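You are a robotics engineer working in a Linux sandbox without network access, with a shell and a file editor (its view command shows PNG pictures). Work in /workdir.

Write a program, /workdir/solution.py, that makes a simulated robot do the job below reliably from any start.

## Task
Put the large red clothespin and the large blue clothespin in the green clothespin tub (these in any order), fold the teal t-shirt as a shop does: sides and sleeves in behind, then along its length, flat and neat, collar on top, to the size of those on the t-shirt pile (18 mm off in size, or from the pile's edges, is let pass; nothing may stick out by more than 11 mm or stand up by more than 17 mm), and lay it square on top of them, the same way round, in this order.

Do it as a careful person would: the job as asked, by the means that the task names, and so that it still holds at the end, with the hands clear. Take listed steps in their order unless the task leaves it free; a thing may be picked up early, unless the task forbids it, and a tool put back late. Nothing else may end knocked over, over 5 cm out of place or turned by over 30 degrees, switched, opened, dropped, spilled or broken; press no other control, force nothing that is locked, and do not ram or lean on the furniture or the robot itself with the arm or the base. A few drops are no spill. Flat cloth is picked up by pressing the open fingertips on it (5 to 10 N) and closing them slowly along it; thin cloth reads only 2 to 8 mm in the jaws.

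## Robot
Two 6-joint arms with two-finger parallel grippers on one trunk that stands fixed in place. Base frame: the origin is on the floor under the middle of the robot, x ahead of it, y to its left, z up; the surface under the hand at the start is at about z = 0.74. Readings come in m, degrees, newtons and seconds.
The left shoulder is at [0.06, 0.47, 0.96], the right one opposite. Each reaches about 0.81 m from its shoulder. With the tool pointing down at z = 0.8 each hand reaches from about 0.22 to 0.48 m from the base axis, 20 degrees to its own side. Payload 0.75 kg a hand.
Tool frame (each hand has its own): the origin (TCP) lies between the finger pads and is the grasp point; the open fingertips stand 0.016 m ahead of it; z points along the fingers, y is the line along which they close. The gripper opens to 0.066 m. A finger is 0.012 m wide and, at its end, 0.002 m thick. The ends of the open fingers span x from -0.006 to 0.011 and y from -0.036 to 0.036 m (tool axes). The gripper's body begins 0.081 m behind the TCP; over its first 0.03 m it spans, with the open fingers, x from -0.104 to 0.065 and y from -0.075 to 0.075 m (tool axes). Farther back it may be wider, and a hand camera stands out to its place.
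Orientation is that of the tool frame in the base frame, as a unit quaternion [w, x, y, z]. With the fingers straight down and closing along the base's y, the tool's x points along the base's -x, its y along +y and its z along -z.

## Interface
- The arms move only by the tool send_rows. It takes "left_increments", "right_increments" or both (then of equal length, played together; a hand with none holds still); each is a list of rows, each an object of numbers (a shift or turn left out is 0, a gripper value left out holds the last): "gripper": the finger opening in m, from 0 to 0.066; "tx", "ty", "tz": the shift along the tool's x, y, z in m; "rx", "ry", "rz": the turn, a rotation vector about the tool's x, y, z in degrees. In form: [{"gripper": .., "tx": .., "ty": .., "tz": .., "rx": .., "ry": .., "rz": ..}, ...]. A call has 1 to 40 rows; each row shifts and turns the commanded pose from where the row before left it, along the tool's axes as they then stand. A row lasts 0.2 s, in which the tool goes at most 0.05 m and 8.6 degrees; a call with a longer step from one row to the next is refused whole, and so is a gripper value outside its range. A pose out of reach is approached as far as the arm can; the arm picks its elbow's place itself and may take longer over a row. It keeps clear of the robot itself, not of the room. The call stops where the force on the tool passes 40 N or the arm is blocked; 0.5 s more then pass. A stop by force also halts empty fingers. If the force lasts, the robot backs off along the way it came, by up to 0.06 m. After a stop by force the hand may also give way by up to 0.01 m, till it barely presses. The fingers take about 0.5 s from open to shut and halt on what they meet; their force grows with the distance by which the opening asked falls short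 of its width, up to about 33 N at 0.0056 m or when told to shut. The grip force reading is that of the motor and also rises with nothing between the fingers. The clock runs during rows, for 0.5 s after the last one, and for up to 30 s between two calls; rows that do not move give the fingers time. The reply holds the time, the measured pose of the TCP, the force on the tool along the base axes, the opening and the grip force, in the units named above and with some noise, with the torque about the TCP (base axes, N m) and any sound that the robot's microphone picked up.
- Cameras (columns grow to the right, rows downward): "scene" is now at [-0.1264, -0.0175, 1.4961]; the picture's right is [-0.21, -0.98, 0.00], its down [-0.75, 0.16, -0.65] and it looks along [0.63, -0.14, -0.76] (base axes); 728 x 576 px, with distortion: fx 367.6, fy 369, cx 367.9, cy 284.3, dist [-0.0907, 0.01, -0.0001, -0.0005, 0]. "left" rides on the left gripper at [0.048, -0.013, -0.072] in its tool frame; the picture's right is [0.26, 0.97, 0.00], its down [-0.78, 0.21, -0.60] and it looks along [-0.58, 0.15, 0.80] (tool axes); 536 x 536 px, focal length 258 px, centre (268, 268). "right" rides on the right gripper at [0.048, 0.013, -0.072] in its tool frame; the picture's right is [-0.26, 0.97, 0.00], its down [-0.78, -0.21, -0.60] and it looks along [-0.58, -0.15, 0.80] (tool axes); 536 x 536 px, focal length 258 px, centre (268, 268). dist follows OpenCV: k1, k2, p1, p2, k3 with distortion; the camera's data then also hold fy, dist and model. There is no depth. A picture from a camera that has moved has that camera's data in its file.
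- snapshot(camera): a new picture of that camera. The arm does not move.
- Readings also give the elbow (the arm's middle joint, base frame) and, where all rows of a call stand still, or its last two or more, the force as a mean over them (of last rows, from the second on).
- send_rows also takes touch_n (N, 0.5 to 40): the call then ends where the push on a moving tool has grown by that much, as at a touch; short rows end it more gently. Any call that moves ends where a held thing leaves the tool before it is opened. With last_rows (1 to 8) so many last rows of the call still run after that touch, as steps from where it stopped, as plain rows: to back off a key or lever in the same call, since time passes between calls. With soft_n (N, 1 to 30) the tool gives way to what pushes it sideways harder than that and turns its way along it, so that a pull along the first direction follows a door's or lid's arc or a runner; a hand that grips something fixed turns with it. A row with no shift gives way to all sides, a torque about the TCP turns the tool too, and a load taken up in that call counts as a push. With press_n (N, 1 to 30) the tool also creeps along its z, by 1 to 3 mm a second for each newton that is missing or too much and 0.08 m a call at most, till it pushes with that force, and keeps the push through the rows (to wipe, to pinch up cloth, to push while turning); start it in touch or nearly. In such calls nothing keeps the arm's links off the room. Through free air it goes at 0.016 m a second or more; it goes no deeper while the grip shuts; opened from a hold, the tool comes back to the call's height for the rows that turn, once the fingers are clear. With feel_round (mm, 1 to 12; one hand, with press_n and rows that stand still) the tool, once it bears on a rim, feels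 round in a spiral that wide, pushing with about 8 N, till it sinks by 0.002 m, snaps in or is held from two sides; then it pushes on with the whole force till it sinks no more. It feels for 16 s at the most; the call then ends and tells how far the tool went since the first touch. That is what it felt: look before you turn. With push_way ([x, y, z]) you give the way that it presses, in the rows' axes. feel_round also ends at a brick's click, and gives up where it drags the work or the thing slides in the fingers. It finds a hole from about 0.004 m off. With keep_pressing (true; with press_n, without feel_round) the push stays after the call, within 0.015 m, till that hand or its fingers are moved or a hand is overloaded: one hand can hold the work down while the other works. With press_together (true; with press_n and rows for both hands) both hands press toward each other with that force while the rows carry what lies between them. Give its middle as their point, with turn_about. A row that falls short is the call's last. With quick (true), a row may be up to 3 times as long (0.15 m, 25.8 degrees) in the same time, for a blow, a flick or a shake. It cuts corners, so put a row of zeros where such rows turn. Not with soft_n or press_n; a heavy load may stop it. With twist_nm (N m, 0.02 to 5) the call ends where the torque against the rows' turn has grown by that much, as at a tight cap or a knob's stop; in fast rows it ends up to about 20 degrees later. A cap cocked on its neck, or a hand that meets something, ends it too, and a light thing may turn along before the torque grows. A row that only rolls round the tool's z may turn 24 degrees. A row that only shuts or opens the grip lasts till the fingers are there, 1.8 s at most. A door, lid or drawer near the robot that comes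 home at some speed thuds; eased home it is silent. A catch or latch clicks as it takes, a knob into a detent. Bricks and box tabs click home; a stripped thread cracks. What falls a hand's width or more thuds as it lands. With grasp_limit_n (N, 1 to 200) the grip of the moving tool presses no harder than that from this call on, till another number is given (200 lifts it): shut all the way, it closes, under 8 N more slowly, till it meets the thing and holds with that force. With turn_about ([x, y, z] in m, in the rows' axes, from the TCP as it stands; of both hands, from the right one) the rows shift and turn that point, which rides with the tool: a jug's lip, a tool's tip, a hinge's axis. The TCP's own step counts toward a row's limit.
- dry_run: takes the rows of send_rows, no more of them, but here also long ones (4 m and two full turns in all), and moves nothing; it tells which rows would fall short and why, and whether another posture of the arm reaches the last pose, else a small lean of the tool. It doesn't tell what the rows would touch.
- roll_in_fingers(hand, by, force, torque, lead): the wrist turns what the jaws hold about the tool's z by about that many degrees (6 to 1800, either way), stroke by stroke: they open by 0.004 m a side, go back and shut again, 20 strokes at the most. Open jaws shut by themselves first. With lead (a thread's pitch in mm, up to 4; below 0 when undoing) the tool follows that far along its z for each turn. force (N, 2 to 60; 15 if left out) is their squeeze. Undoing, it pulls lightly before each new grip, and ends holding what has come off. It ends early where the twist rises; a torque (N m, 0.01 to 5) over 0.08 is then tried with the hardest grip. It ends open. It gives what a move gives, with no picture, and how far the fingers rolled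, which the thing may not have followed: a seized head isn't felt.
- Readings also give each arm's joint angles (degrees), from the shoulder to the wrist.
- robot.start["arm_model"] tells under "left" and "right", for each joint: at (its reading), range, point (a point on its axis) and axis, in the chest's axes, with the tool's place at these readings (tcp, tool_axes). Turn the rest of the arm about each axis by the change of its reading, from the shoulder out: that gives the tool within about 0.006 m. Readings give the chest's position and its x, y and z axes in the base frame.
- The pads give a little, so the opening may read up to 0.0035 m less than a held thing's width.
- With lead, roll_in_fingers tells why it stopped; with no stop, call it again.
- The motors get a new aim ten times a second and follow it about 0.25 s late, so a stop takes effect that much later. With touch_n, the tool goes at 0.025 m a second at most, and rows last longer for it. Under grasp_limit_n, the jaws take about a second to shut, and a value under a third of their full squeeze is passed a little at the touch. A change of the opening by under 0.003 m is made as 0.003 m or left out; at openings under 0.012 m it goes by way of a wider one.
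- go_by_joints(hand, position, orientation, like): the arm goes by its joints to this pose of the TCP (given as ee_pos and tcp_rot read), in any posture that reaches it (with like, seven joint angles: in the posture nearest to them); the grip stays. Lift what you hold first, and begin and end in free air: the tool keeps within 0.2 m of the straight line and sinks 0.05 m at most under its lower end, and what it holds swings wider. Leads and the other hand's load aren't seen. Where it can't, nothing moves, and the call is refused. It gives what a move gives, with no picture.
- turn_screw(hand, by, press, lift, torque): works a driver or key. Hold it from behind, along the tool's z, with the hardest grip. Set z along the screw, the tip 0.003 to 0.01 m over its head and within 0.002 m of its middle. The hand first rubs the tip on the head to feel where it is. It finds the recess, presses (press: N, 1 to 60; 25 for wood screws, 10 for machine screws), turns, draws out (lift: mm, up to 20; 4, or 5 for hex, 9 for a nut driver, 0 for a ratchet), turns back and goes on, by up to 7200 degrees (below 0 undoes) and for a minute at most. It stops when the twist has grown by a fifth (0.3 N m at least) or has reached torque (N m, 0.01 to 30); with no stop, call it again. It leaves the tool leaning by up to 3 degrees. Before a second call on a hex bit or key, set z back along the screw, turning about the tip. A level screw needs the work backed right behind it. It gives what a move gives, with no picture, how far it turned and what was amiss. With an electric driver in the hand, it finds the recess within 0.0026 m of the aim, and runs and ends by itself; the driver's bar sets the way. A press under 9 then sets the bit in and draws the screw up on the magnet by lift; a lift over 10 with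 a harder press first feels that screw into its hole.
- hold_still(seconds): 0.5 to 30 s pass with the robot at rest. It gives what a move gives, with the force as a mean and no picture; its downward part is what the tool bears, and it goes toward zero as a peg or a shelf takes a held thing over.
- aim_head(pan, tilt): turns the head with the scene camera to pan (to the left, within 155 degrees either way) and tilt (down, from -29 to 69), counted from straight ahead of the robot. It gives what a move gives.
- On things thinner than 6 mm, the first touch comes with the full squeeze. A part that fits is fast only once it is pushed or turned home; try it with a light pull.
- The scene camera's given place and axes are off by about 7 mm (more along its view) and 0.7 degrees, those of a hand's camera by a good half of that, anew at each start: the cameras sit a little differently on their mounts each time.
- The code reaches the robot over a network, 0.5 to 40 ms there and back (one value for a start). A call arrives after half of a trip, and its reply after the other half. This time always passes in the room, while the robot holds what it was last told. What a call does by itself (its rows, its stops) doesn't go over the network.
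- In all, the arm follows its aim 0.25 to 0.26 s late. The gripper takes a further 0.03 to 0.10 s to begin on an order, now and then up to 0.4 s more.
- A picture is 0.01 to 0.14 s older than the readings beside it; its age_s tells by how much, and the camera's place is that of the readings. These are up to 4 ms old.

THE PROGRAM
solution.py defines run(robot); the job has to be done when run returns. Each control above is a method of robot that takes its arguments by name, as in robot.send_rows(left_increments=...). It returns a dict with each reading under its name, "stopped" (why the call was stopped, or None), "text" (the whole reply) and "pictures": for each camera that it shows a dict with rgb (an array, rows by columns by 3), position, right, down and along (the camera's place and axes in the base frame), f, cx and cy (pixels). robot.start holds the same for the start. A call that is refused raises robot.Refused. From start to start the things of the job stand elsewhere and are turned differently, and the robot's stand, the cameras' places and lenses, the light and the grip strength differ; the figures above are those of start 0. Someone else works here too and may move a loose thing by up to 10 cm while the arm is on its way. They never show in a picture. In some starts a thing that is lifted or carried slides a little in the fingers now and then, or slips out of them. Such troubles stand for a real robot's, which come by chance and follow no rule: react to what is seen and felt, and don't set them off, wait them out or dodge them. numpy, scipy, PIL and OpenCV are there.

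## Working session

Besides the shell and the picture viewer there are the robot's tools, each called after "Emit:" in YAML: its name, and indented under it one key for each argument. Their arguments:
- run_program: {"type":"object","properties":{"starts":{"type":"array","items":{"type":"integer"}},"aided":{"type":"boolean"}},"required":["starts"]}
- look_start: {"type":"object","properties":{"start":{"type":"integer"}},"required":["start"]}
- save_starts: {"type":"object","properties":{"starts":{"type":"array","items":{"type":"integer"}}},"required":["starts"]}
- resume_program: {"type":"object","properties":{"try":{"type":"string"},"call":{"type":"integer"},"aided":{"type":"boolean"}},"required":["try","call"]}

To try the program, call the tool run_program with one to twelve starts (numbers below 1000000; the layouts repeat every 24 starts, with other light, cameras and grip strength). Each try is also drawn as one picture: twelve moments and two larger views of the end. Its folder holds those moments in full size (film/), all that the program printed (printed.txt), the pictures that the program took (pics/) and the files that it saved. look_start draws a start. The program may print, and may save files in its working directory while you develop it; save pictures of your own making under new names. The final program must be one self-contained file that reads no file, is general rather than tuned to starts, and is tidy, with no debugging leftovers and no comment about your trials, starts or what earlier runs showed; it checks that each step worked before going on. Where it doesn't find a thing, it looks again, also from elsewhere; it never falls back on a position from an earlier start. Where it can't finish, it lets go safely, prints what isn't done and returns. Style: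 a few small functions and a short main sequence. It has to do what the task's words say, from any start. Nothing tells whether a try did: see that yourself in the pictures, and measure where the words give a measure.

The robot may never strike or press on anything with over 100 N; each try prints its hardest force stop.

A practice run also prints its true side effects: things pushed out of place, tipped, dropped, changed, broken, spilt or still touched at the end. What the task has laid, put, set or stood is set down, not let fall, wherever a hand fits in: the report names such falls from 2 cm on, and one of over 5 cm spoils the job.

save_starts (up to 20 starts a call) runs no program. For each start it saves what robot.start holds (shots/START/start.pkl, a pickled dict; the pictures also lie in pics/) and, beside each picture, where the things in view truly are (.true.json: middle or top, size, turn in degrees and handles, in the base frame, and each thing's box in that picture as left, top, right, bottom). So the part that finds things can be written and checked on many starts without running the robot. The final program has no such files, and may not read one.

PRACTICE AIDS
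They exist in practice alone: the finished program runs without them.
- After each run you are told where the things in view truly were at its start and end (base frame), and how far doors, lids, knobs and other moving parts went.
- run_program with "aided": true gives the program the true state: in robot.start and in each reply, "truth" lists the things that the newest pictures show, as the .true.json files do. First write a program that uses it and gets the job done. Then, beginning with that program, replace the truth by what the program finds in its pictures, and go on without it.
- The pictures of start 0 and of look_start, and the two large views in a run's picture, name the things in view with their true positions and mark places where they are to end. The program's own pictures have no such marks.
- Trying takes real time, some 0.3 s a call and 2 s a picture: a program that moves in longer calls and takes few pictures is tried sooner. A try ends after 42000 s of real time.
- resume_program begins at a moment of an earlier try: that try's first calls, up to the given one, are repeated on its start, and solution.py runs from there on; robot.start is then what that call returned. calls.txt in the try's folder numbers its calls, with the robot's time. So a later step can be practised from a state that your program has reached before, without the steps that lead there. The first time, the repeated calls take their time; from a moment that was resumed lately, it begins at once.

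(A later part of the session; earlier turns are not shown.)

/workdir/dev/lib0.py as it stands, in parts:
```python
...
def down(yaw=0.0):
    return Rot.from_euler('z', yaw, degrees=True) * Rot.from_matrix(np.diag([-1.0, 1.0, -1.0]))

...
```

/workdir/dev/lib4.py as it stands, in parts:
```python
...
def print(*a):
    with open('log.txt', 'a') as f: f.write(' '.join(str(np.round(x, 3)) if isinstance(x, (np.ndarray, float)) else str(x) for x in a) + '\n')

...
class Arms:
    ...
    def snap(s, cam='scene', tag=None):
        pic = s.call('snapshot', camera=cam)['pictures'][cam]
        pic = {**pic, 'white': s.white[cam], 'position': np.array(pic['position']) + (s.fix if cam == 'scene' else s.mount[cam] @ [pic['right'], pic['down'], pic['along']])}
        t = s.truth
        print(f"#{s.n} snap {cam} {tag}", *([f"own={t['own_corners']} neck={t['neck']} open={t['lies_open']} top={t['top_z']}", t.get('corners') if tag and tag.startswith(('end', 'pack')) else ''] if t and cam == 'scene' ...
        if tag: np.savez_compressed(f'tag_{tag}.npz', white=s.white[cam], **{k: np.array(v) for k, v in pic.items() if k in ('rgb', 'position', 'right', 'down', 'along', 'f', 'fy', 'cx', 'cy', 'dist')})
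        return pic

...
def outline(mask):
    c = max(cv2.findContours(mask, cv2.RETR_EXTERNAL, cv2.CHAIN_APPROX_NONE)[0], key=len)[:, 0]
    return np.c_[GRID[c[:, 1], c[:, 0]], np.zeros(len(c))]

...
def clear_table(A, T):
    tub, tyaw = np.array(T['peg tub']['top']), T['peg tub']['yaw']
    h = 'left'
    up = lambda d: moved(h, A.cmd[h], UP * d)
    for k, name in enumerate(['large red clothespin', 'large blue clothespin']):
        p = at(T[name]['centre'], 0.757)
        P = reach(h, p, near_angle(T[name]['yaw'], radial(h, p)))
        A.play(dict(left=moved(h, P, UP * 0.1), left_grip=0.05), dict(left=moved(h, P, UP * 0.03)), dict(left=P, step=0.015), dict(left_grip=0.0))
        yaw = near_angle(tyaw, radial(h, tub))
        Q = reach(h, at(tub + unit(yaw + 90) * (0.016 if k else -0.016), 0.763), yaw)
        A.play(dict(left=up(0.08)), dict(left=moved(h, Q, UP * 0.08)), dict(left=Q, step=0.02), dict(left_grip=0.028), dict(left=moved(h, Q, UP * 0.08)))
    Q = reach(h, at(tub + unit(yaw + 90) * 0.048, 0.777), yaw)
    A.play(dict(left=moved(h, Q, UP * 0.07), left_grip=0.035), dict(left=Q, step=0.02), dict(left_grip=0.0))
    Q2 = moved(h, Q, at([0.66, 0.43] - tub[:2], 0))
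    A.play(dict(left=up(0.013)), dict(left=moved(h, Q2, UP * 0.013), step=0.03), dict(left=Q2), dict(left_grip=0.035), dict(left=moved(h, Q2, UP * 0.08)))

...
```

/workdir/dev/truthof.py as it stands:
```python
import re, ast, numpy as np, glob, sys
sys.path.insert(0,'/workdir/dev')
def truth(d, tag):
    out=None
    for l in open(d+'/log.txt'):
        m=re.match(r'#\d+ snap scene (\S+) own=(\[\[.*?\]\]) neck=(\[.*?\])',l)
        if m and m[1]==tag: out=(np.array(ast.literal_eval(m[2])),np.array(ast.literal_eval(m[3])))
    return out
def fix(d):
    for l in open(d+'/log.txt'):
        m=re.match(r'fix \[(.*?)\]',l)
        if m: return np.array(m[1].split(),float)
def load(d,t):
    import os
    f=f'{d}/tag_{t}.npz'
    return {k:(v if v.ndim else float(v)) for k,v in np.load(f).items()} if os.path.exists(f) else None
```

View /tmp/m.png

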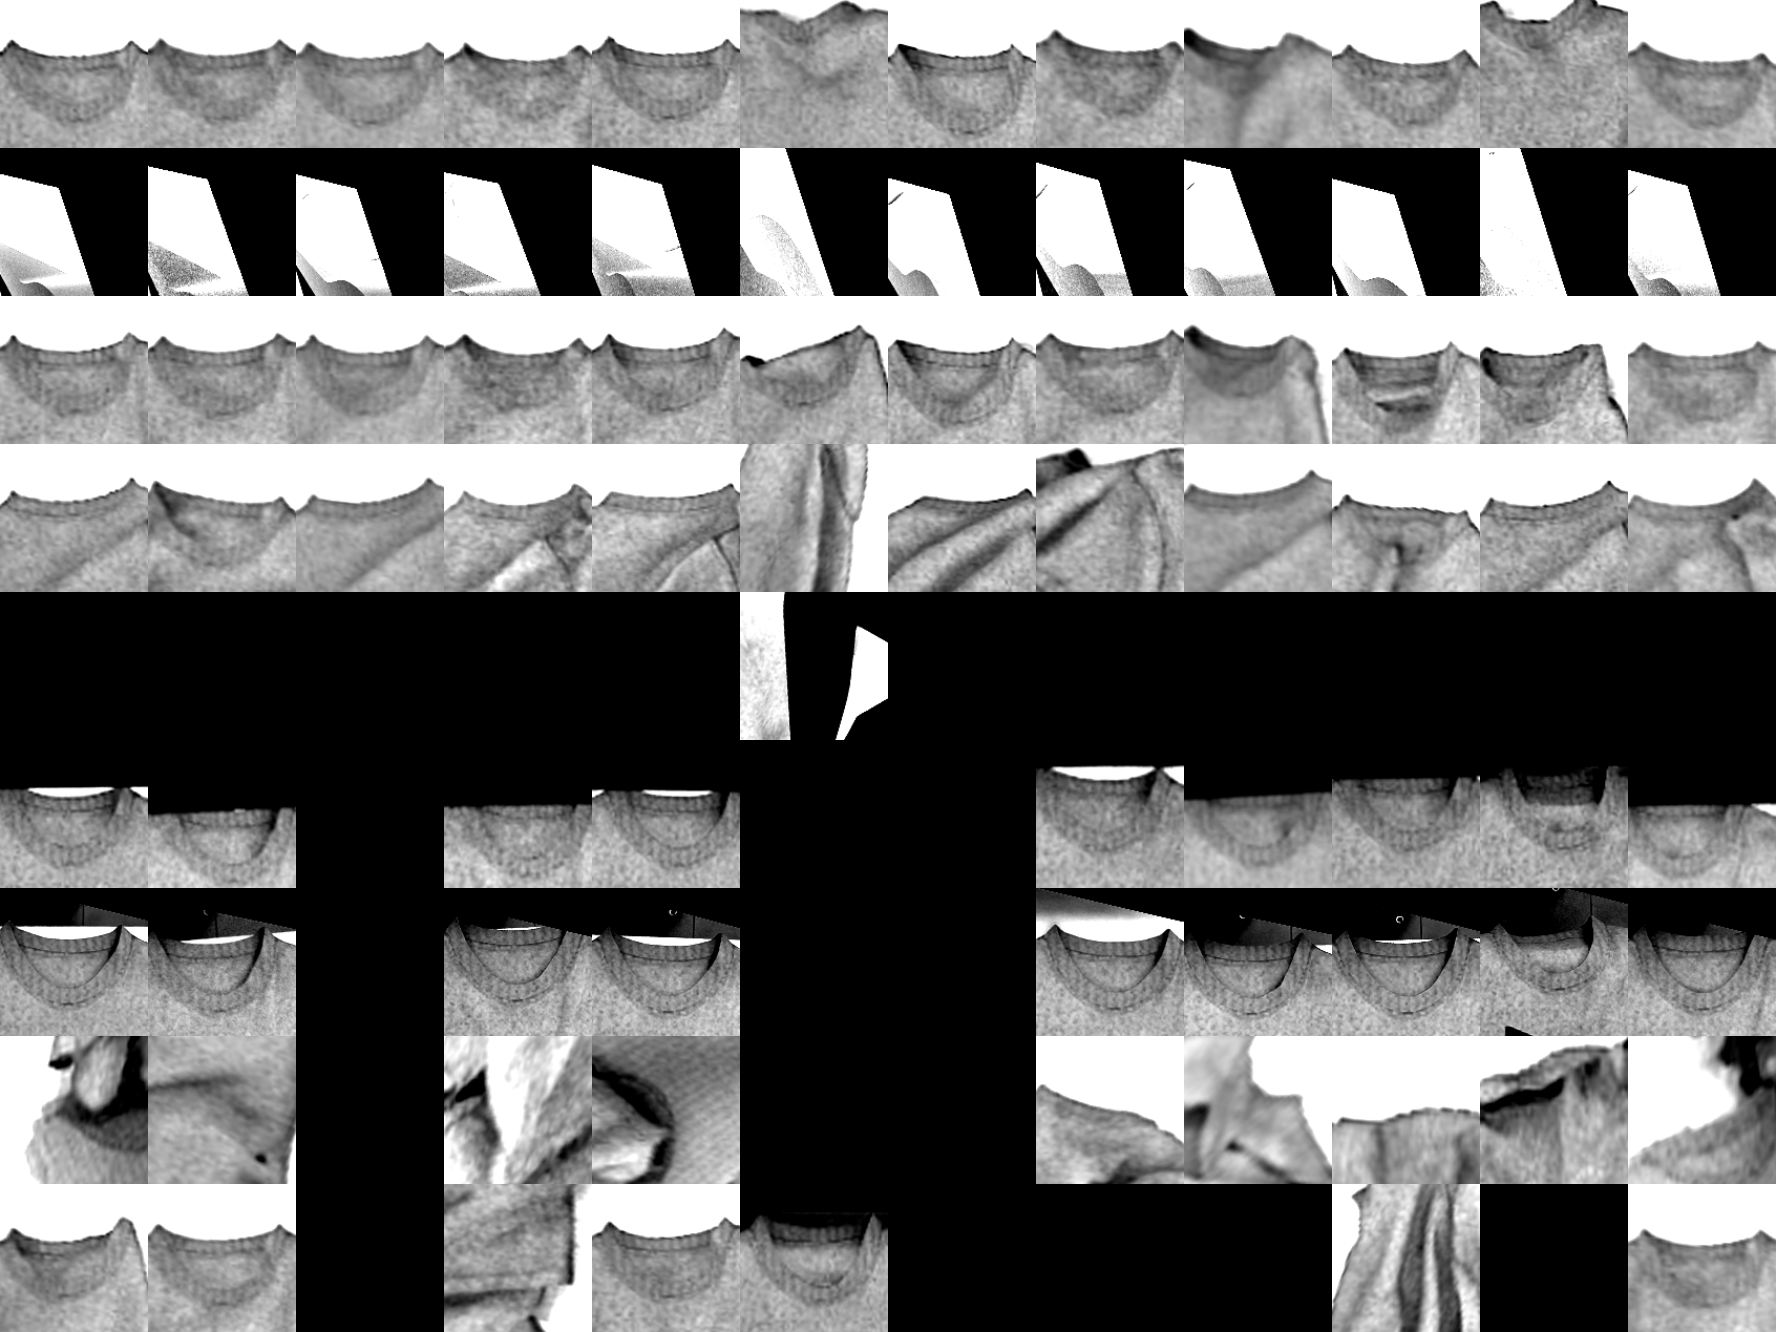

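```bash
mkdir -p /workdir/src; cd /workdir; cat > src/a_geometry.py <<'EOF'
"""Puts the clothespins in their tub, then spreads the t-shirt, folds it and lays it on the pile.

A pose is [x, y, z, yaw, lean along x, lean along y], in m and degrees; with no lean the fingers point down.
A shirt's frame has its origin in the middle of the hem, u toward the collar and v across.
"""
import re

import cv2
import numpy as np
from scipy.spatial import cKDTree
from scipy.spatial.transform import Rotation as Rot

TABLE, PILE_TOP = 0.74, 0.781
BODY_WIDTH, SHIRT_LENGTH = 0.345, 0.485
PILE_LENGTH, PILE_WIDTH = 0.244, 0.215
HANDS = ('left', 'right')
SIDE = {'left': 1, 'right': -1}
OTHER = {'left': 'right', 'right': 'left'}
SHOULDER = {h: np.array([0.06, 0.47 * s, 0.96]) for h, s in SIDE.items()}
DOWN = Rot.from_matrix(np.diag([-1.0, 1.0, -1.0]))
UP = np.array([0.0, 0.0, 1.0])
FINGERTIPS = np.array([0.002, 0.0, 0.016])
# Lowest hue, highest hue and least saturation.
COLOURS = {'red': (-15, 12, 0.3), 'orange': (14, 27, 0.42), 'green': (110, 155, 0.33),
           'teal': (162, 203, 0.22), 'blue': (212, 240, 0.33)}
# Length, width, foot and top of the rigid things, by their colour.
THINGS = {'red': (0.084, 0.018, 0.745, 0.753), 'blue': (0.084, 0.018, 0.745, 0.753),
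          'green': (0.124, 0.094, 0.744, 0.778), 'orange': (0.23, 0.207, 0.772, PILE_TOP)}
CELL = 0.002
GRID = np.stack(np.meshgrid(np.arange(0.1, 1.0, CELL), np.arange(-1.0, 0.75, CELL), [0.0], indexing='ij'), -1)[:, :, 0]


class Miss(Exception):
    """A step did not work."""


def need(condition, what):
    if not condition:
        raise Miss(what)


# ---------------------------------------------------------------- geometry

def unit(angle):
    return np.array([np.cos(np.radians(angle)), np.sin(np.radians(angle)), 0.0])


def heading(vector):
    return np.degrees(np.arctan2(vector[1], vector[0]))


def near_angle(angle, to, period=180.0):
    return to + (angle - to + period / 2) % period - period / 2


def at(point, z):
    return np.array([point[0], point[1], z], float)


def apart(p, q):
    return np.hypot(p[0] - q[0], p[1] - q[1])


def radial(hand, point):
    return heading(at(point, 0) - SHOULDER[hand])


def rot(pose):
    return Rot.from_rotvec([pose[5], -pose[4], 0], degrees=True) * Rot.from_euler('z', pose[3], degrees=True) * DOWN


def pose_at(point, yaw, lean=0.0, toward=0.0):
    return np.array([*point, yaw, *(lean * unit(toward))[:2]], float)


def pose_from(point, turn, near_yaw):
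    z = turn.apply(UP)
    pose = pose_at(point, 0, np.degrees(np.arccos(np.clip(-z[2], -1, 1))), heading(z))
    pose[3] = near_angle(-np.degrees((rot(pose).inv() * turn).as_rotvec()[2]), near_yaw, 360)
    return pose


def shifted(pose, by):
    return pose + np.array([*by, 0, 0, 0])


def tips(pose):
    return pose[:3] + rot(pose).apply(FINGERTIPS)


def tips_over(pose, point):
    return shifted(pose, at(point, 0) - at(tips(pose), 0))


def landed(pose, opening, z):
    """The pose at the height at which its lowest fingertip is at z."""
    corners = rot(pose).apply([[x, y * opening / 2, 0.016] for x in (-0.006, 0.011) for y in (-1, 1)])
    return shifted(pose, UP * (z - corners[:, 2].min() - pose[2]))


def strain(hand, pose):
    """Above zero where the wrist is out of reach or the upper arm would lie too low."""
    wrist = pose[:3] - rot(pose).apply(UP * 0.2) - SHOULDER[hand]
    far = np.linalg.norm(wrist)
    upper_arm = np.arcsin(wrist[2] / far) + np.arccos(min((far ** 2 + 0.0035) / (0.6116 * far), 1))
    return max(far - 0.588, (np.radians(11) - upper_arm) * 0.05)


def moved(hand, pose, by=(0, 0, 0), toward=None):
    """The shifted pose, leaning as much more as its reach takes."""
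    pose = shifted(pose, by)
    degree = pose_at([0, 0, 0], 0, 1, radial(hand, pose) if toward is None else toward)
    while strain(hand, pose) > max(0, strain(hand, pose + degree)):
        pose = pose + degree
    return pose


def reach(hand, point, yaw=None, lean=0.0, toward=None):
    toward = radial(hand, point) if toward is None else toward
    return moved(hand, pose_at(point, radial(hand, point) if yaw is None else yaw, lean, toward), toward=toward)


def pair(middle, span, angle, z, yaws=None, lean=0):
    """Both hands on a level line that points from the right one to the left one at this angle."""
    return {h: reach(h, at(at(middle, 0) + unit(angle) * s * span / 2, z), yaws and yaws[h], lean)
            for h, s in SIDE.items()}


def straddling(hand, point, angle, out, pitch, cost):
    """The fingertips on a point, closing along angle and leaning out and back, as nearly as the wrist allows."""
    give = np.stack(np.meshgrid(np.arange(-30, 73, 3), np.arange(-39, 55, 3), np.arange(-20, 21, 5)), -1).reshape(-1, 3)
    tries = give[np.argsort(np.linalg.norm(give * cost, axis=1))] + [out, pitch, angle]
    yaw = -90 * SIDE[hand]
    for some in np.split(tries, [30, 600]):
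        turns = Rot.from_euler('xyz', some * [-SIDE[hand], -1, 1], degrees=True) * rot(pose_at(point, yaw))
        wrist = point - turns.apply(UP * 0.216) - SHOULDER[hand]
        far, way = np.linalg.norm(wrist, axis=1), np.arctan2(wrist[:, 1], wrist[:, 0])
        slope = np.arcsin(wrist[:, 2] / far) - np.arccos(np.minimum((far ** 2 - 0.0035) / (0.6 * far), 1))
        forearm = Rot.from_euler('ZY', np.c_[way, -np.pi / 2 - slope]) * DOWN
        roll, bend, twist = (forearm.inv() * turns).as_euler('ZYZ', degrees=True).T
        fits = (far < 0.588) & (turns.apply(UP)[:, 2] < -0.1) & (abs(roll) < 105)
        fits &= (bend * np.cos(np.radians(roll)) > 12) | (bend > 42)
        fits &= abs(near_angle(-twist, angle + yaw - np.degrees(way), 360)) < 166
        for i in np.flatnonzero(fits):
            pose = pose_from(point - turns[i].apply(FINGERTIPS), turns[i], angle + yaw)
            if strain(hand, pose) <= 0:
                return pose
    return reach(hand, point, angle + yaw)

EOF
cat > src/b_sight.py <<'EOF'

# ---------------------------------------------------------------- pictures

def white_of(rgb):
    least = rgb.min(2)
    return np.median(rgb[least >= np.percentile(least, 95)], axis=0).astype(np.float32)


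def project(pic, points):
    rays = np.asarray(points, float) - pic['position']
    depth = np.maximum(rays @ pic['along'], 1e-3)
    x, y = rays @ pic['right'] / depth, rays @ pic['down'] / depth
    k1, k2, p1, p2, k3 = pic.get('dist', np.zeros(5))
    r2 = np.minimum(x * x + y * y, 4.0)
    gain = 1 + r2 * (k1 + r2 * (k2 + r2 * k3))
    x, y = x * gain + 2 * p1 * x * y + p2 * (r2 + 2 * x * x), y * gain + 2 * p2 * x * y + p1 * (r2 + 2 * y * y)
    return np.stack([pic['cx'] + pic['f'] * x, pic['cy'] + pic.get('fy', pic['f']) * y], -1)


def view_of(pic, points):
    """The white-balanced colours that the picture shows at a grid of points."""
    pixels = project(pic, points).astype(np.float32)
    return cv2.remap(pic['rgb'].astype(np.float32) / pic['white'], pixels[..., 0], pixels[..., 1], cv2.INTER_LINEAR)


def square(half, step):
    steps = np.arange(-half, half + 1) * step
    return np.stack(np.meshgrid(steps, steps, [0.0], indexing='ij'), -1)[:, :, 0]


def signs(pic, points, colour):
    """1 where the points have this colour, -1 where they show the bare table and 0 where something else is seen."""
    low, high, least = COLOURS[colour]
    hue, sat, val = cv2.split(cv2.cvtColor(cv2.GaussianBlur(view_of(pic, points), (0, 0), 0.8), cv2.COLOR_RGB2HSV))
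    coloured = ((hue - low) % 360 < high - low) & (sat > least) & (val > 0.08)
    return np.where(coloured, 1, -1 * ((val > 0.3) & (sat <= least))).astype(np.float32)


def table_edges(pic):
    """The x of the table's front edge and the y of its left edge."""
    view = view_of(pic, GRID + UP * TABLE)
    white = (view.min(2) > 0.6) & (view.min(2) > 0.8 * view.max(2))
    front = np.argmax(white[:, abs(GRID[0, :, 1] + 0.1) < 0.4].mean(1) > 0.3)
    left = np.flatnonzero(white[front + 10:front + 200].mean(0) > 0.3).max(initial=0)
    return GRID[front, 0, 0], GRID[0, left, 1]


def locate(pic, colour, near=None, least=0.55):
    """Middle and yaw of the rigid thing of this colour, or None: a rectangle is fitted to what is seen of it."""
    length, width, *heights = THINGS[colour]
    half = int(np.hypot(length, width) / 2 / CELL) + 8
    points = GRID if near is None else at(near, 0) + square(half + 70, CELL)
    seen = np.minimum(*(signs(pic, points + UP * z, colour) for z in heights))

    def fit(yaw):
        cells = square(half, CELL)
        beyond = np.maximum(abs(cells @ unit(yaw)) - length / 2, abs(cells @ unit(yaw + 90)) - width / 2)
        inside, around = (beyond < 0) & (beyond > -0.012), (beyond >= 0) & (beyond < 0.012)
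        score = cv2.filter2D(seen, -1, (inside / inside.sum() - around / around.sum()).astype(np.float32) / 2)
        return score.max(), yaw, score.argmax()

    rough = max(map(fit, range(-90, 90, 12)))[1]
    score, yaw, cell = max(map(fit, rough + np.arange(-8, 8.1, 1.0 if length > 0.2 else 2.0)))
    return (points.reshape(-1, 3)[cell], yaw) if score > least else None


def offset(scene, close, point, colour):
    """How far from its place in the scene picture a hand's camera finds what lies round this point."""
    wide, narrow = signs(scene, point + square(65, 0.001), colour), signs(close, point + square(40, 0.001), colour)
    weight = np.exp(-(square(40, 1) ** 2).sum(2) / 1250).astype(np.float32)
    score = cv2.matchTemplate(cv2.GaussianBlur(wide, (0, 0), 2), narrow * weight, cv2.TM_CCORR)
    score /= (abs(narrow) * weight).sum() + 1
    best = (score - 1e-4 * (square(25, 1) ** 2).sum(2)).argmax()
    return -square(25, 0.001).reshape(-1, 3)[best] * (score.flat[best] > 0.7)


def mount_error(pic, pose, opening):
    """How far a hand's camera sits from its given place, told from where it sees the open fingertips."""
    rgb = cv2.GaussianBlur(pic['rgb'].astype(np.float32), (0, 0), 1.0) / white_of(pic['rgb'])
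    dark = ((rgb.max(2) < 0.36) & (np.ptp(rgb, axis=2) < 0.06)).astype(np.uint8)
    labels = cv2.connectedComponents(cv2.morphologyEx(dark, cv2.MORPH_OPEN, np.ones((3, 3))))[1]
    rows, columns = np.nonzero(np.isin(labels, labels[400][labels[400] > 0]))
    if not len(rows):
        return np.zeros(3)
    terms, shifts = [], []
    for side in (-1, 1):
        end = pose[:3] + rot(pose).apply([0.0066, side * (opening / 2 + 0.0011), 0.016])
        pixel = project(pic, end)
        score = np.where(np.hypot(columns - pixel[0], rows - pixel[1]) < 35, -rows - side * 0.6 * columns, -1e4)
        apex = score > score.max() - 1.5
        terms += [[-pic['f'], 0, pixel[0] - pic['cx']], [0, -pic['f'], pixel[1] - pic['cy']]]
        shifts += list(([columns[apex].mean(), rows[apex].mean()] - pixel) * ((end - pic['position']) @ pic['along']))
    error, misfit = np.linalg.lstsq(terms, shifts, rcond=None)[:2]
    return error if misfit[0] < 0.16 else np.zeros(3)


# ---------------------------------------------------------------- the shirt's outline

def cloth(pic, z=TABLE + 0.004):
    mask = (signs(pic, GRID + UP * z, 'teal') > 0).astype(np.uint8)
    line = max(cv2.findContours(mask, cv2.RETR_EXTERNAL, cv2.CHAIN_APPROX_NONE)[0], key=len, default=[])
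    need(len(line) > 100, 'the t-shirt is not seen')
    return GRID[line[:, 0, 1], line[:, 0, 0]]


def tip(outline, angle, depth=0.01):
    along = outline @ unit(angle)
    return outline[along > along.max() - depth].mean(0)


def ends(outline, origin, angle, aside):
    """Where a line along this angle, so far to the left of the origin, enters and leaves the outline."""
    off = abs((outline - origin) @ unit(angle + 90) - aside)
    along = (outline[off < off.min() + 0.005] - origin) @ unit(angle)
    return along.min(), along.max()


def hem_angle(outline):
    """The direction from hem to collar and how badly the outline's end there fits an open hem."""
    tree = cKDTree(outline)
    shape = np.array([(0, v) for v in np.linspace(-1, 1, 11)] + [(u, v) for u in np.linspace(0.03, 0.15, 5) for v in (-1, 1)])

    def misfit(angle):
        u, v = unit(angle), unit(angle + 90)
        start = np.percentile(outline @ u, 5)
        across = outline[outline @ u < start + 0.1] @ v
        origin = u * start + v * (across.max() + across.min()) / 2
        return tree.query(origin + shape[:, :1] * u + shape[:, 1:] * v * 0.168)[0].mean()

    angle = min(range(-270, 90, 3), key=misfit)
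    return angle, misfit(angle)


def side_line(outline, angle, side, low=0.04, high=0.19):
    """The hem end and the direction of the shirt's left (1) or right (-1) edge, as seen from the hem."""
    for _ in range(3):
        u, v = outline @ unit(angle), outline @ unit(angle + 90)
        start = np.percentile(u, 6)
        band = (u > start + low) & (u < start + high)
        need(band.any(), 'the t-shirt has no straight edge')
        band &= side * (v - (v[band].max() + v[band].min()) / 2) > 0
        angle += np.degrees(np.polyfit(u[band], v[band], 1)[0])
    return unit(angle) * np.percentile(outline @ unit(angle), 6) + unit(angle + 90) * np.median(outline[band] @ unit(angle + 90)), angle


def collar(outline, origin, angle):
    """The middle between the collar's two points, or None where they do not stand out."""
    u, v = (outline - origin) @ unit(angle), (outline - origin) @ unit(angle + 90)
    sides = [outline[(s * v > 0.025) & (s * v < 0.085) & (u > 0.4)] for s in (1, -1)]
    if not all(map(len, sides)):
        return None
    a, b = (tip(side, angle, 0.003) for side in sides)
    middle = (a + b) / 2
    notch = (middle - origin) @ unit(angle) - ends(outline, origin, angle, (middle - origin) @ unit(angle + 90))[1]
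    return middle if 0.085 < apart(a, b) < 0.13 and notch > 0.007 and abs((a - b) @ unit(angle)) < 0.025 else None


def front_rib(pic, neck, angle):
    """How much darker than the chest the arc is on which the collar's rib lies on the front."""
    arc = np.radians(np.linspace(-55, 55, 23))[:, None]
    radii = np.r_[np.linspace(-0.013, -0.003, 6), np.linspace(0.004, 0.018, 6)]

    def contrast(depth, aside):
        u, v = -(depth + radii) * np.cos(arc), aside + (0.064 + radii) * np.sin(arc)
        grey = view_of(pic, at(neck, TABLE + 0.005) + u[..., None] * unit(angle) + v[..., None] * unit(angle + 90))[..., 1]
        return np.median(1 - grey[:, :6].mean(1) / grey[:, 6:].mean(1))

    return max(contrast(depth, aside) for depth in np.arange(0.066, 0.086, 0.003) for aside in (-0.005, 0, 0.005))

EOF
cat > /tmp/v6.py <<'EOF'
import sys,json,time,glob; sys.path.insert(0,'/workdir/dev')
exec(open('/workdir/src/a_geometry.py').read()+open('/workdir/src/b_sight.py').read().replace("return (points.reshape(-1, 3)[cell], yaw) if","return (points.reshape(-1, 3)[cell], yaw, score) if"))
from truthof import load,truth,fix
for s in [0,1,3,4,5,6,7,10,15,16,17,23]:
    d=f'/workdir/runs/020_start{s}'; p=load(d,'start'); p['position']=p['position']+fix(d)
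    T={t['name']:t for t in json.load(open(f'/workdir/shots/{s}/pics/000_scene.true.json'))['things']}
    out=[]; t0=time.time()
    for c,n in (('red','large red clothespin'),('blue','large blue clothespin'),('green','peg tub')):
        m,y,sc=locate(p,c,least=0); t=T[n]; out.append(f"{c} {np.round((m-at(t.get('centre',t.get('top')),0))[:2]*1000).astype(int)} {near_angle(y-t['yaw'],0):.0f} {sc:.2f}")
    t1=time.time()-t0
    m,y,sc=locate(load(d,'p1'),'orange',least=0)
    print(s,out,np.round(m,3),y,round(sc,2),np.round(table_edges(p),3),round(t1,1))
EOF
python3 /tmp/v6.py
```

```text
0 ['red [2 1] -1 0.80', 'blue [2 2] 0 0.84', 'green [3 1] 0 0.85'] [ 0.418 -0.264  0.   ] 13.0 0.5 [0.224 0.522] 1.4
1 ['red [3 1] 0 0.87', 'blue [2 4] -2 0.85', 'green [5 3] 1 0.90'] [ 0.404 -0.264  0.   ] 12.0 0.56 [0.22  0.528] 1.4
3 ['red [ 0 -1] -1 0.83', 'blue [0 4] -1 0.79', 'green [2 3] -2 0.79'] [ 0.358 -0.236  0.   ] 18.0 0.48 [0.22  0.524] 1.4
4 ['red [2 3] -2 0.89', 'blue [1 2] -1 0.88', 'green [6 4] 0 0.87'] [ 0.388 -0.268  0.   ] 15.0 0.44 [0.22  0.582] 1.4
5 ['red [ 2 -2] 3 0.76', 'blue [1 0] -1 0.90', 'green [8 2] 1 0.92'] [ 0.414 -0.248  0.   ] 11.0 0.5 [0.22  0.578] 1.4
6 ['red [2 3] 0 0.87', 'blue [ 1 -2] 2 0.88', 'green [0 4] 1 0.78'] [ 0.412 -0.228  0.   ] -76.0 0.5 [0.258 0.516] 1.4
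7 ['red [2 1] 0 0.90', 'blue [2 1] 0 0.90', 'green [4 1] -1 0.88'] [ 0.438 -0.214  0.   ] 12.0 0.5 [0.254 0.576] 1.4
10 ['red [2 0] 1 0.79', 'blue [3 2] -2 0.76', 'green [ 5 -1] 0 0.85'] [ 0.358 -0.284  0.   ] 21.0 0.54 [0.214 0.68 ] 1.5
15 ['red [-1 -3] 1 0.85', 'blue [ 0 -1] 1 0.52', 'green [4 4] 4 0.66'] [ 0.366 -0.268  0.   ] 20.0 0.68 [0.22  0.674] 1.4
16 ['red [0 5] -1 0.85', 'blue [0 2] 1 0.85', 'green [-2  5] 2 0.79'] [ 0.362 -0.244  0.   ] -76.0 0.48 [0.222 0.572] 1.4
17 ['red [4 5] -2 0.87', 'blue [1 2] 2 0.73', 'green [2 4] 0 0.81'] [ 0.4   -0.208  0.   ] 10.0 0.49 [0.258 0.622] 1.4
23 ['red [2 0] 0 0.90', 'blue [2 1] 0 0.82', 'green [1 1] 3 0.75'] [ 0.416 -0.248  0.   ] 15.0 0.47 [0.222 0.618] 1.4
```

```bash
cd /workdir; ls; ls src dev; cat src/a_geometry.py
```

```text
__pycache__
dev
pics
runs
shots
solution.py
src
start0
dev:
cam.py
chain.py
crop.py
e.py
e014.py
e015.py
e016.py
e017.py
e018.py
e019.py
fake.py
lib0.py
lib1.py
lib2.py
lib3.py
lib4.py
mk.py
mont.py
t.py
truthof.py
view.py

src:
a_geometry.py
b_sight.py
"""Puts the clothespins in their tub, then spreads the t-shirt, folds it and lays it on the pile.

A pose is [x, y, z, yaw, lean along x, lean along y], in m and degrees; with no lean the fingers point down.
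A shirt's frame has its origin in the middle of the hem, u toward the collar and v across.
"""
import re

import cv2
import numpy as np
from scipy.spatial import cKDTree
from scipy.spatial.transform import Rotation as Rot

TABLE, PILE_TOP = 0.74, 0.781
BODY_WIDTH, SHIRT_LENGTH = 0.345, 0.485
PILE_LENGTH, PILE_WIDTH = 0.244, 0.215
HANDS = ('left', 'right')
SIDE = {'left': 1, 'right': -1}
OTHER = {'left': 'right', 'right': 'left'}
SHOULDER = {h: np.array([0.06, 0.47 * s, 0.96]) for h, s in SIDE.items()}
DOWN = Rot.from_matrix(np.diag([-1.0, 1.0, -1.0]))
UP = np.array([0.0, 0.0, 1.0])
FINGERTIPS = np.array([0.002, 0.0, 0.016])
# Lowest hue, highest hue and least saturation.
COLOURS = {'red': (-15, 12, 0.3), 'orange': (14, 27, 0.42), 'green': (110, 155, 0.33),
           'teal': (162, 203, 0.22), 'blue': (212, 240, 0.33)}
# Length, width, foot and top of the rigid things, by their colour.
THINGS = {'red': (0.084, 0.018, 0.745, 0.753), 'blue': (0.084, 0.018, 0.745, 0.753),
          'green': (0.124, 0.094, 0.744, 0.778), 'orange': (0.23, 0.207, 0.772, PILE_TOP)}
CELL = 0.002
GRID = np.stack(np.meshgrid(np.arange(0.1, 1.0, CELL), np.arange(-1.0, 0.75, CELL), [0.0], indexing='ij'), -1)[:, :, 0]


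class Miss(Exception):
    """A step did not work."""


def need(condition, what):
    if not condition:
        raise Miss(what)


# ---------------------------------------------------------------- geometry

def unit(angle):
    return np.array([np.cos(np.radians(angle)), np.sin(np.radians(angle)), 0.0])


def heading(vector):
    return np.degrees(np.arctan2(vector[1], vector[0]))


def near_angle(angle, to, period=180.0):
    return to + (angle - to + period / 2) % period - period / 2


def at(point, z):
    return np.array([point[0], point[1], z], float)


def apart(p, q):
    return np.hypot(p[0] - q[0], p[1] - q[1])


def radial(hand, point):
    return heading(at(point, 0) - SHOULDER[hand])


def rot(pose):
    return Rot.from_rotvec([pose[5], -pose[4], 0], degrees=True) * Rot.from_euler('z', pose[3], degrees=True) * DOWN


def pose_at(point, yaw, lean=0.0, toward=0.0):
    return np.array([*point, yaw, *(lean * unit(toward))[:2]], float)


def pose_from(point, turn, near_yaw):
    z = turn.apply(UP)
    pose = pose_at(point, 0, np.degrees(np.arccos(np.clip(-z[2], -1, 1))), heading(z))
    pose[3] = near_angle(-np.degrees((rot(pose).inv() * turn).as_rotvec()[2]), near_yaw, 360)
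    return pose


def shifted(pose, by):
    return pose + np.array([*by, 0, 0, 0])


def tips(pose):
    return pose[:3] + rot(pose).apply(FINGERTIPS)


def tips_over(pose, point):
    return shifted(pose, at(point, 0) - at(tips(pose), 0))


def landed(pose, opening, z):
    """The pose at the height at which its lowest fingertip is at z."""
    corners = rot(pose).apply([[x, y * opening / 2, 0.016] for x in (-0.006, 0.011) for y in (-1, 1)])
    return shifted(pose, UP * (z - corners[:, 2].min() - pose[2]))


def strain(hand, pose):
    """Above zero where the wrist is out of reach or the upper arm would lie too low."""
    wrist = pose[:3] - rot(pose).apply(UP * 0.2) - SHOULDER[hand]
    far = np.linalg.norm(wrist)
    upper_arm = np.arcsin(wrist[2] / far) + np.arccos(min((far ** 2 + 0.0035) / (0.6116 * far), 1))
    return max(far - 0.588, (np.radians(11) - upper_arm) * 0.05)


def moved(hand, pose, by=(0, 0, 0), toward=None):
    """The shifted pose, leaning as much more as its reach takes."""
    pose = shifted(pose, by)
    degree = pose_at([0, 0, 0], 0, 1, radial(hand, pose) if toward is None else toward)
    while strain(hand, pose) > max(0, strain(hand, pose + degree)):
        pose = pose + degree
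    return pose


def reach(hand, point, yaw=None, lean=0.0, toward=None):
    toward = radial(hand, point) if toward is None else toward
    return moved(hand, pose_at(point, radial(hand, point) if yaw is None else yaw, lean, toward), toward=toward)


def pair(middle, span, angle, z, yaws=None, lean=0):
    """Both hands on a level line that points from the right one to the left one at this angle."""
    return {h: reach(h, at(at(middle, 0) + unit(angle) * s * span / 2, z), yaws and yaws[h], lean)
            for h, s in SIDE.items()}


def straddling(hand, point, angle, out, pitch, cost):
    """The fingertips on a point, closing along angle and leaning out and back, as nearly as the wrist allows."""
    give = np.stack(np.meshgrid(np.arange(-30, 73, 3), np.arange(-39, 55, 3), np.arange(-20, 21, 5)), -1).reshape(-1, 3)
    tries = give[np.argsort(np.linalg.norm(give * cost, axis=1))] + [out, pitch, angle]
    yaw = -90 * SIDE[hand]
    for some in np.split(tries, [30, 600]):
        turns = Rot.from_euler('xyz', some * [-SIDE[hand], -1, 1], degrees=True) * rot(pose_at(point, yaw))
        wrist = point - turns.apply(UP * 0.216) - SHOULDER[hand]
        far, way = np.linalg.norm(wrist, axis=1), np.arctan2(wrist[:, 1], wrist[:, 0])
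        slope = np.arcsin(wrist[:, 2] / far) - np.arccos(np.minimum((far ** 2 - 0.0035) / (0.6 * far), 1))
        forearm = Rot.from_euler('ZY', np.c_[way, -np.pi / 2 - slope]) * DOWN
        roll, bend, twist = (forearm.inv() * turns).as_euler('ZYZ', degrees=True).T
        fits = (far < 0.588) & (turns.apply(UP)[:, 2] < -0.1) & (abs(roll) < 105)
        fits &= (bend * np.cos(np.radians(roll)) > 12) | (bend > 42)
        fits &= abs(near_angle(-twist, angle + yaw - np.degrees(way), 360)) < 166
        for i in np.flatnonzero(fits):
            pose = pose_from(point - turns[i].apply(FINGERTIPS), turns[i], angle + yaw)
            if strain(hand, pose) <= 0:
                return pose
    return reach(hand, point, angle + yaw)
```

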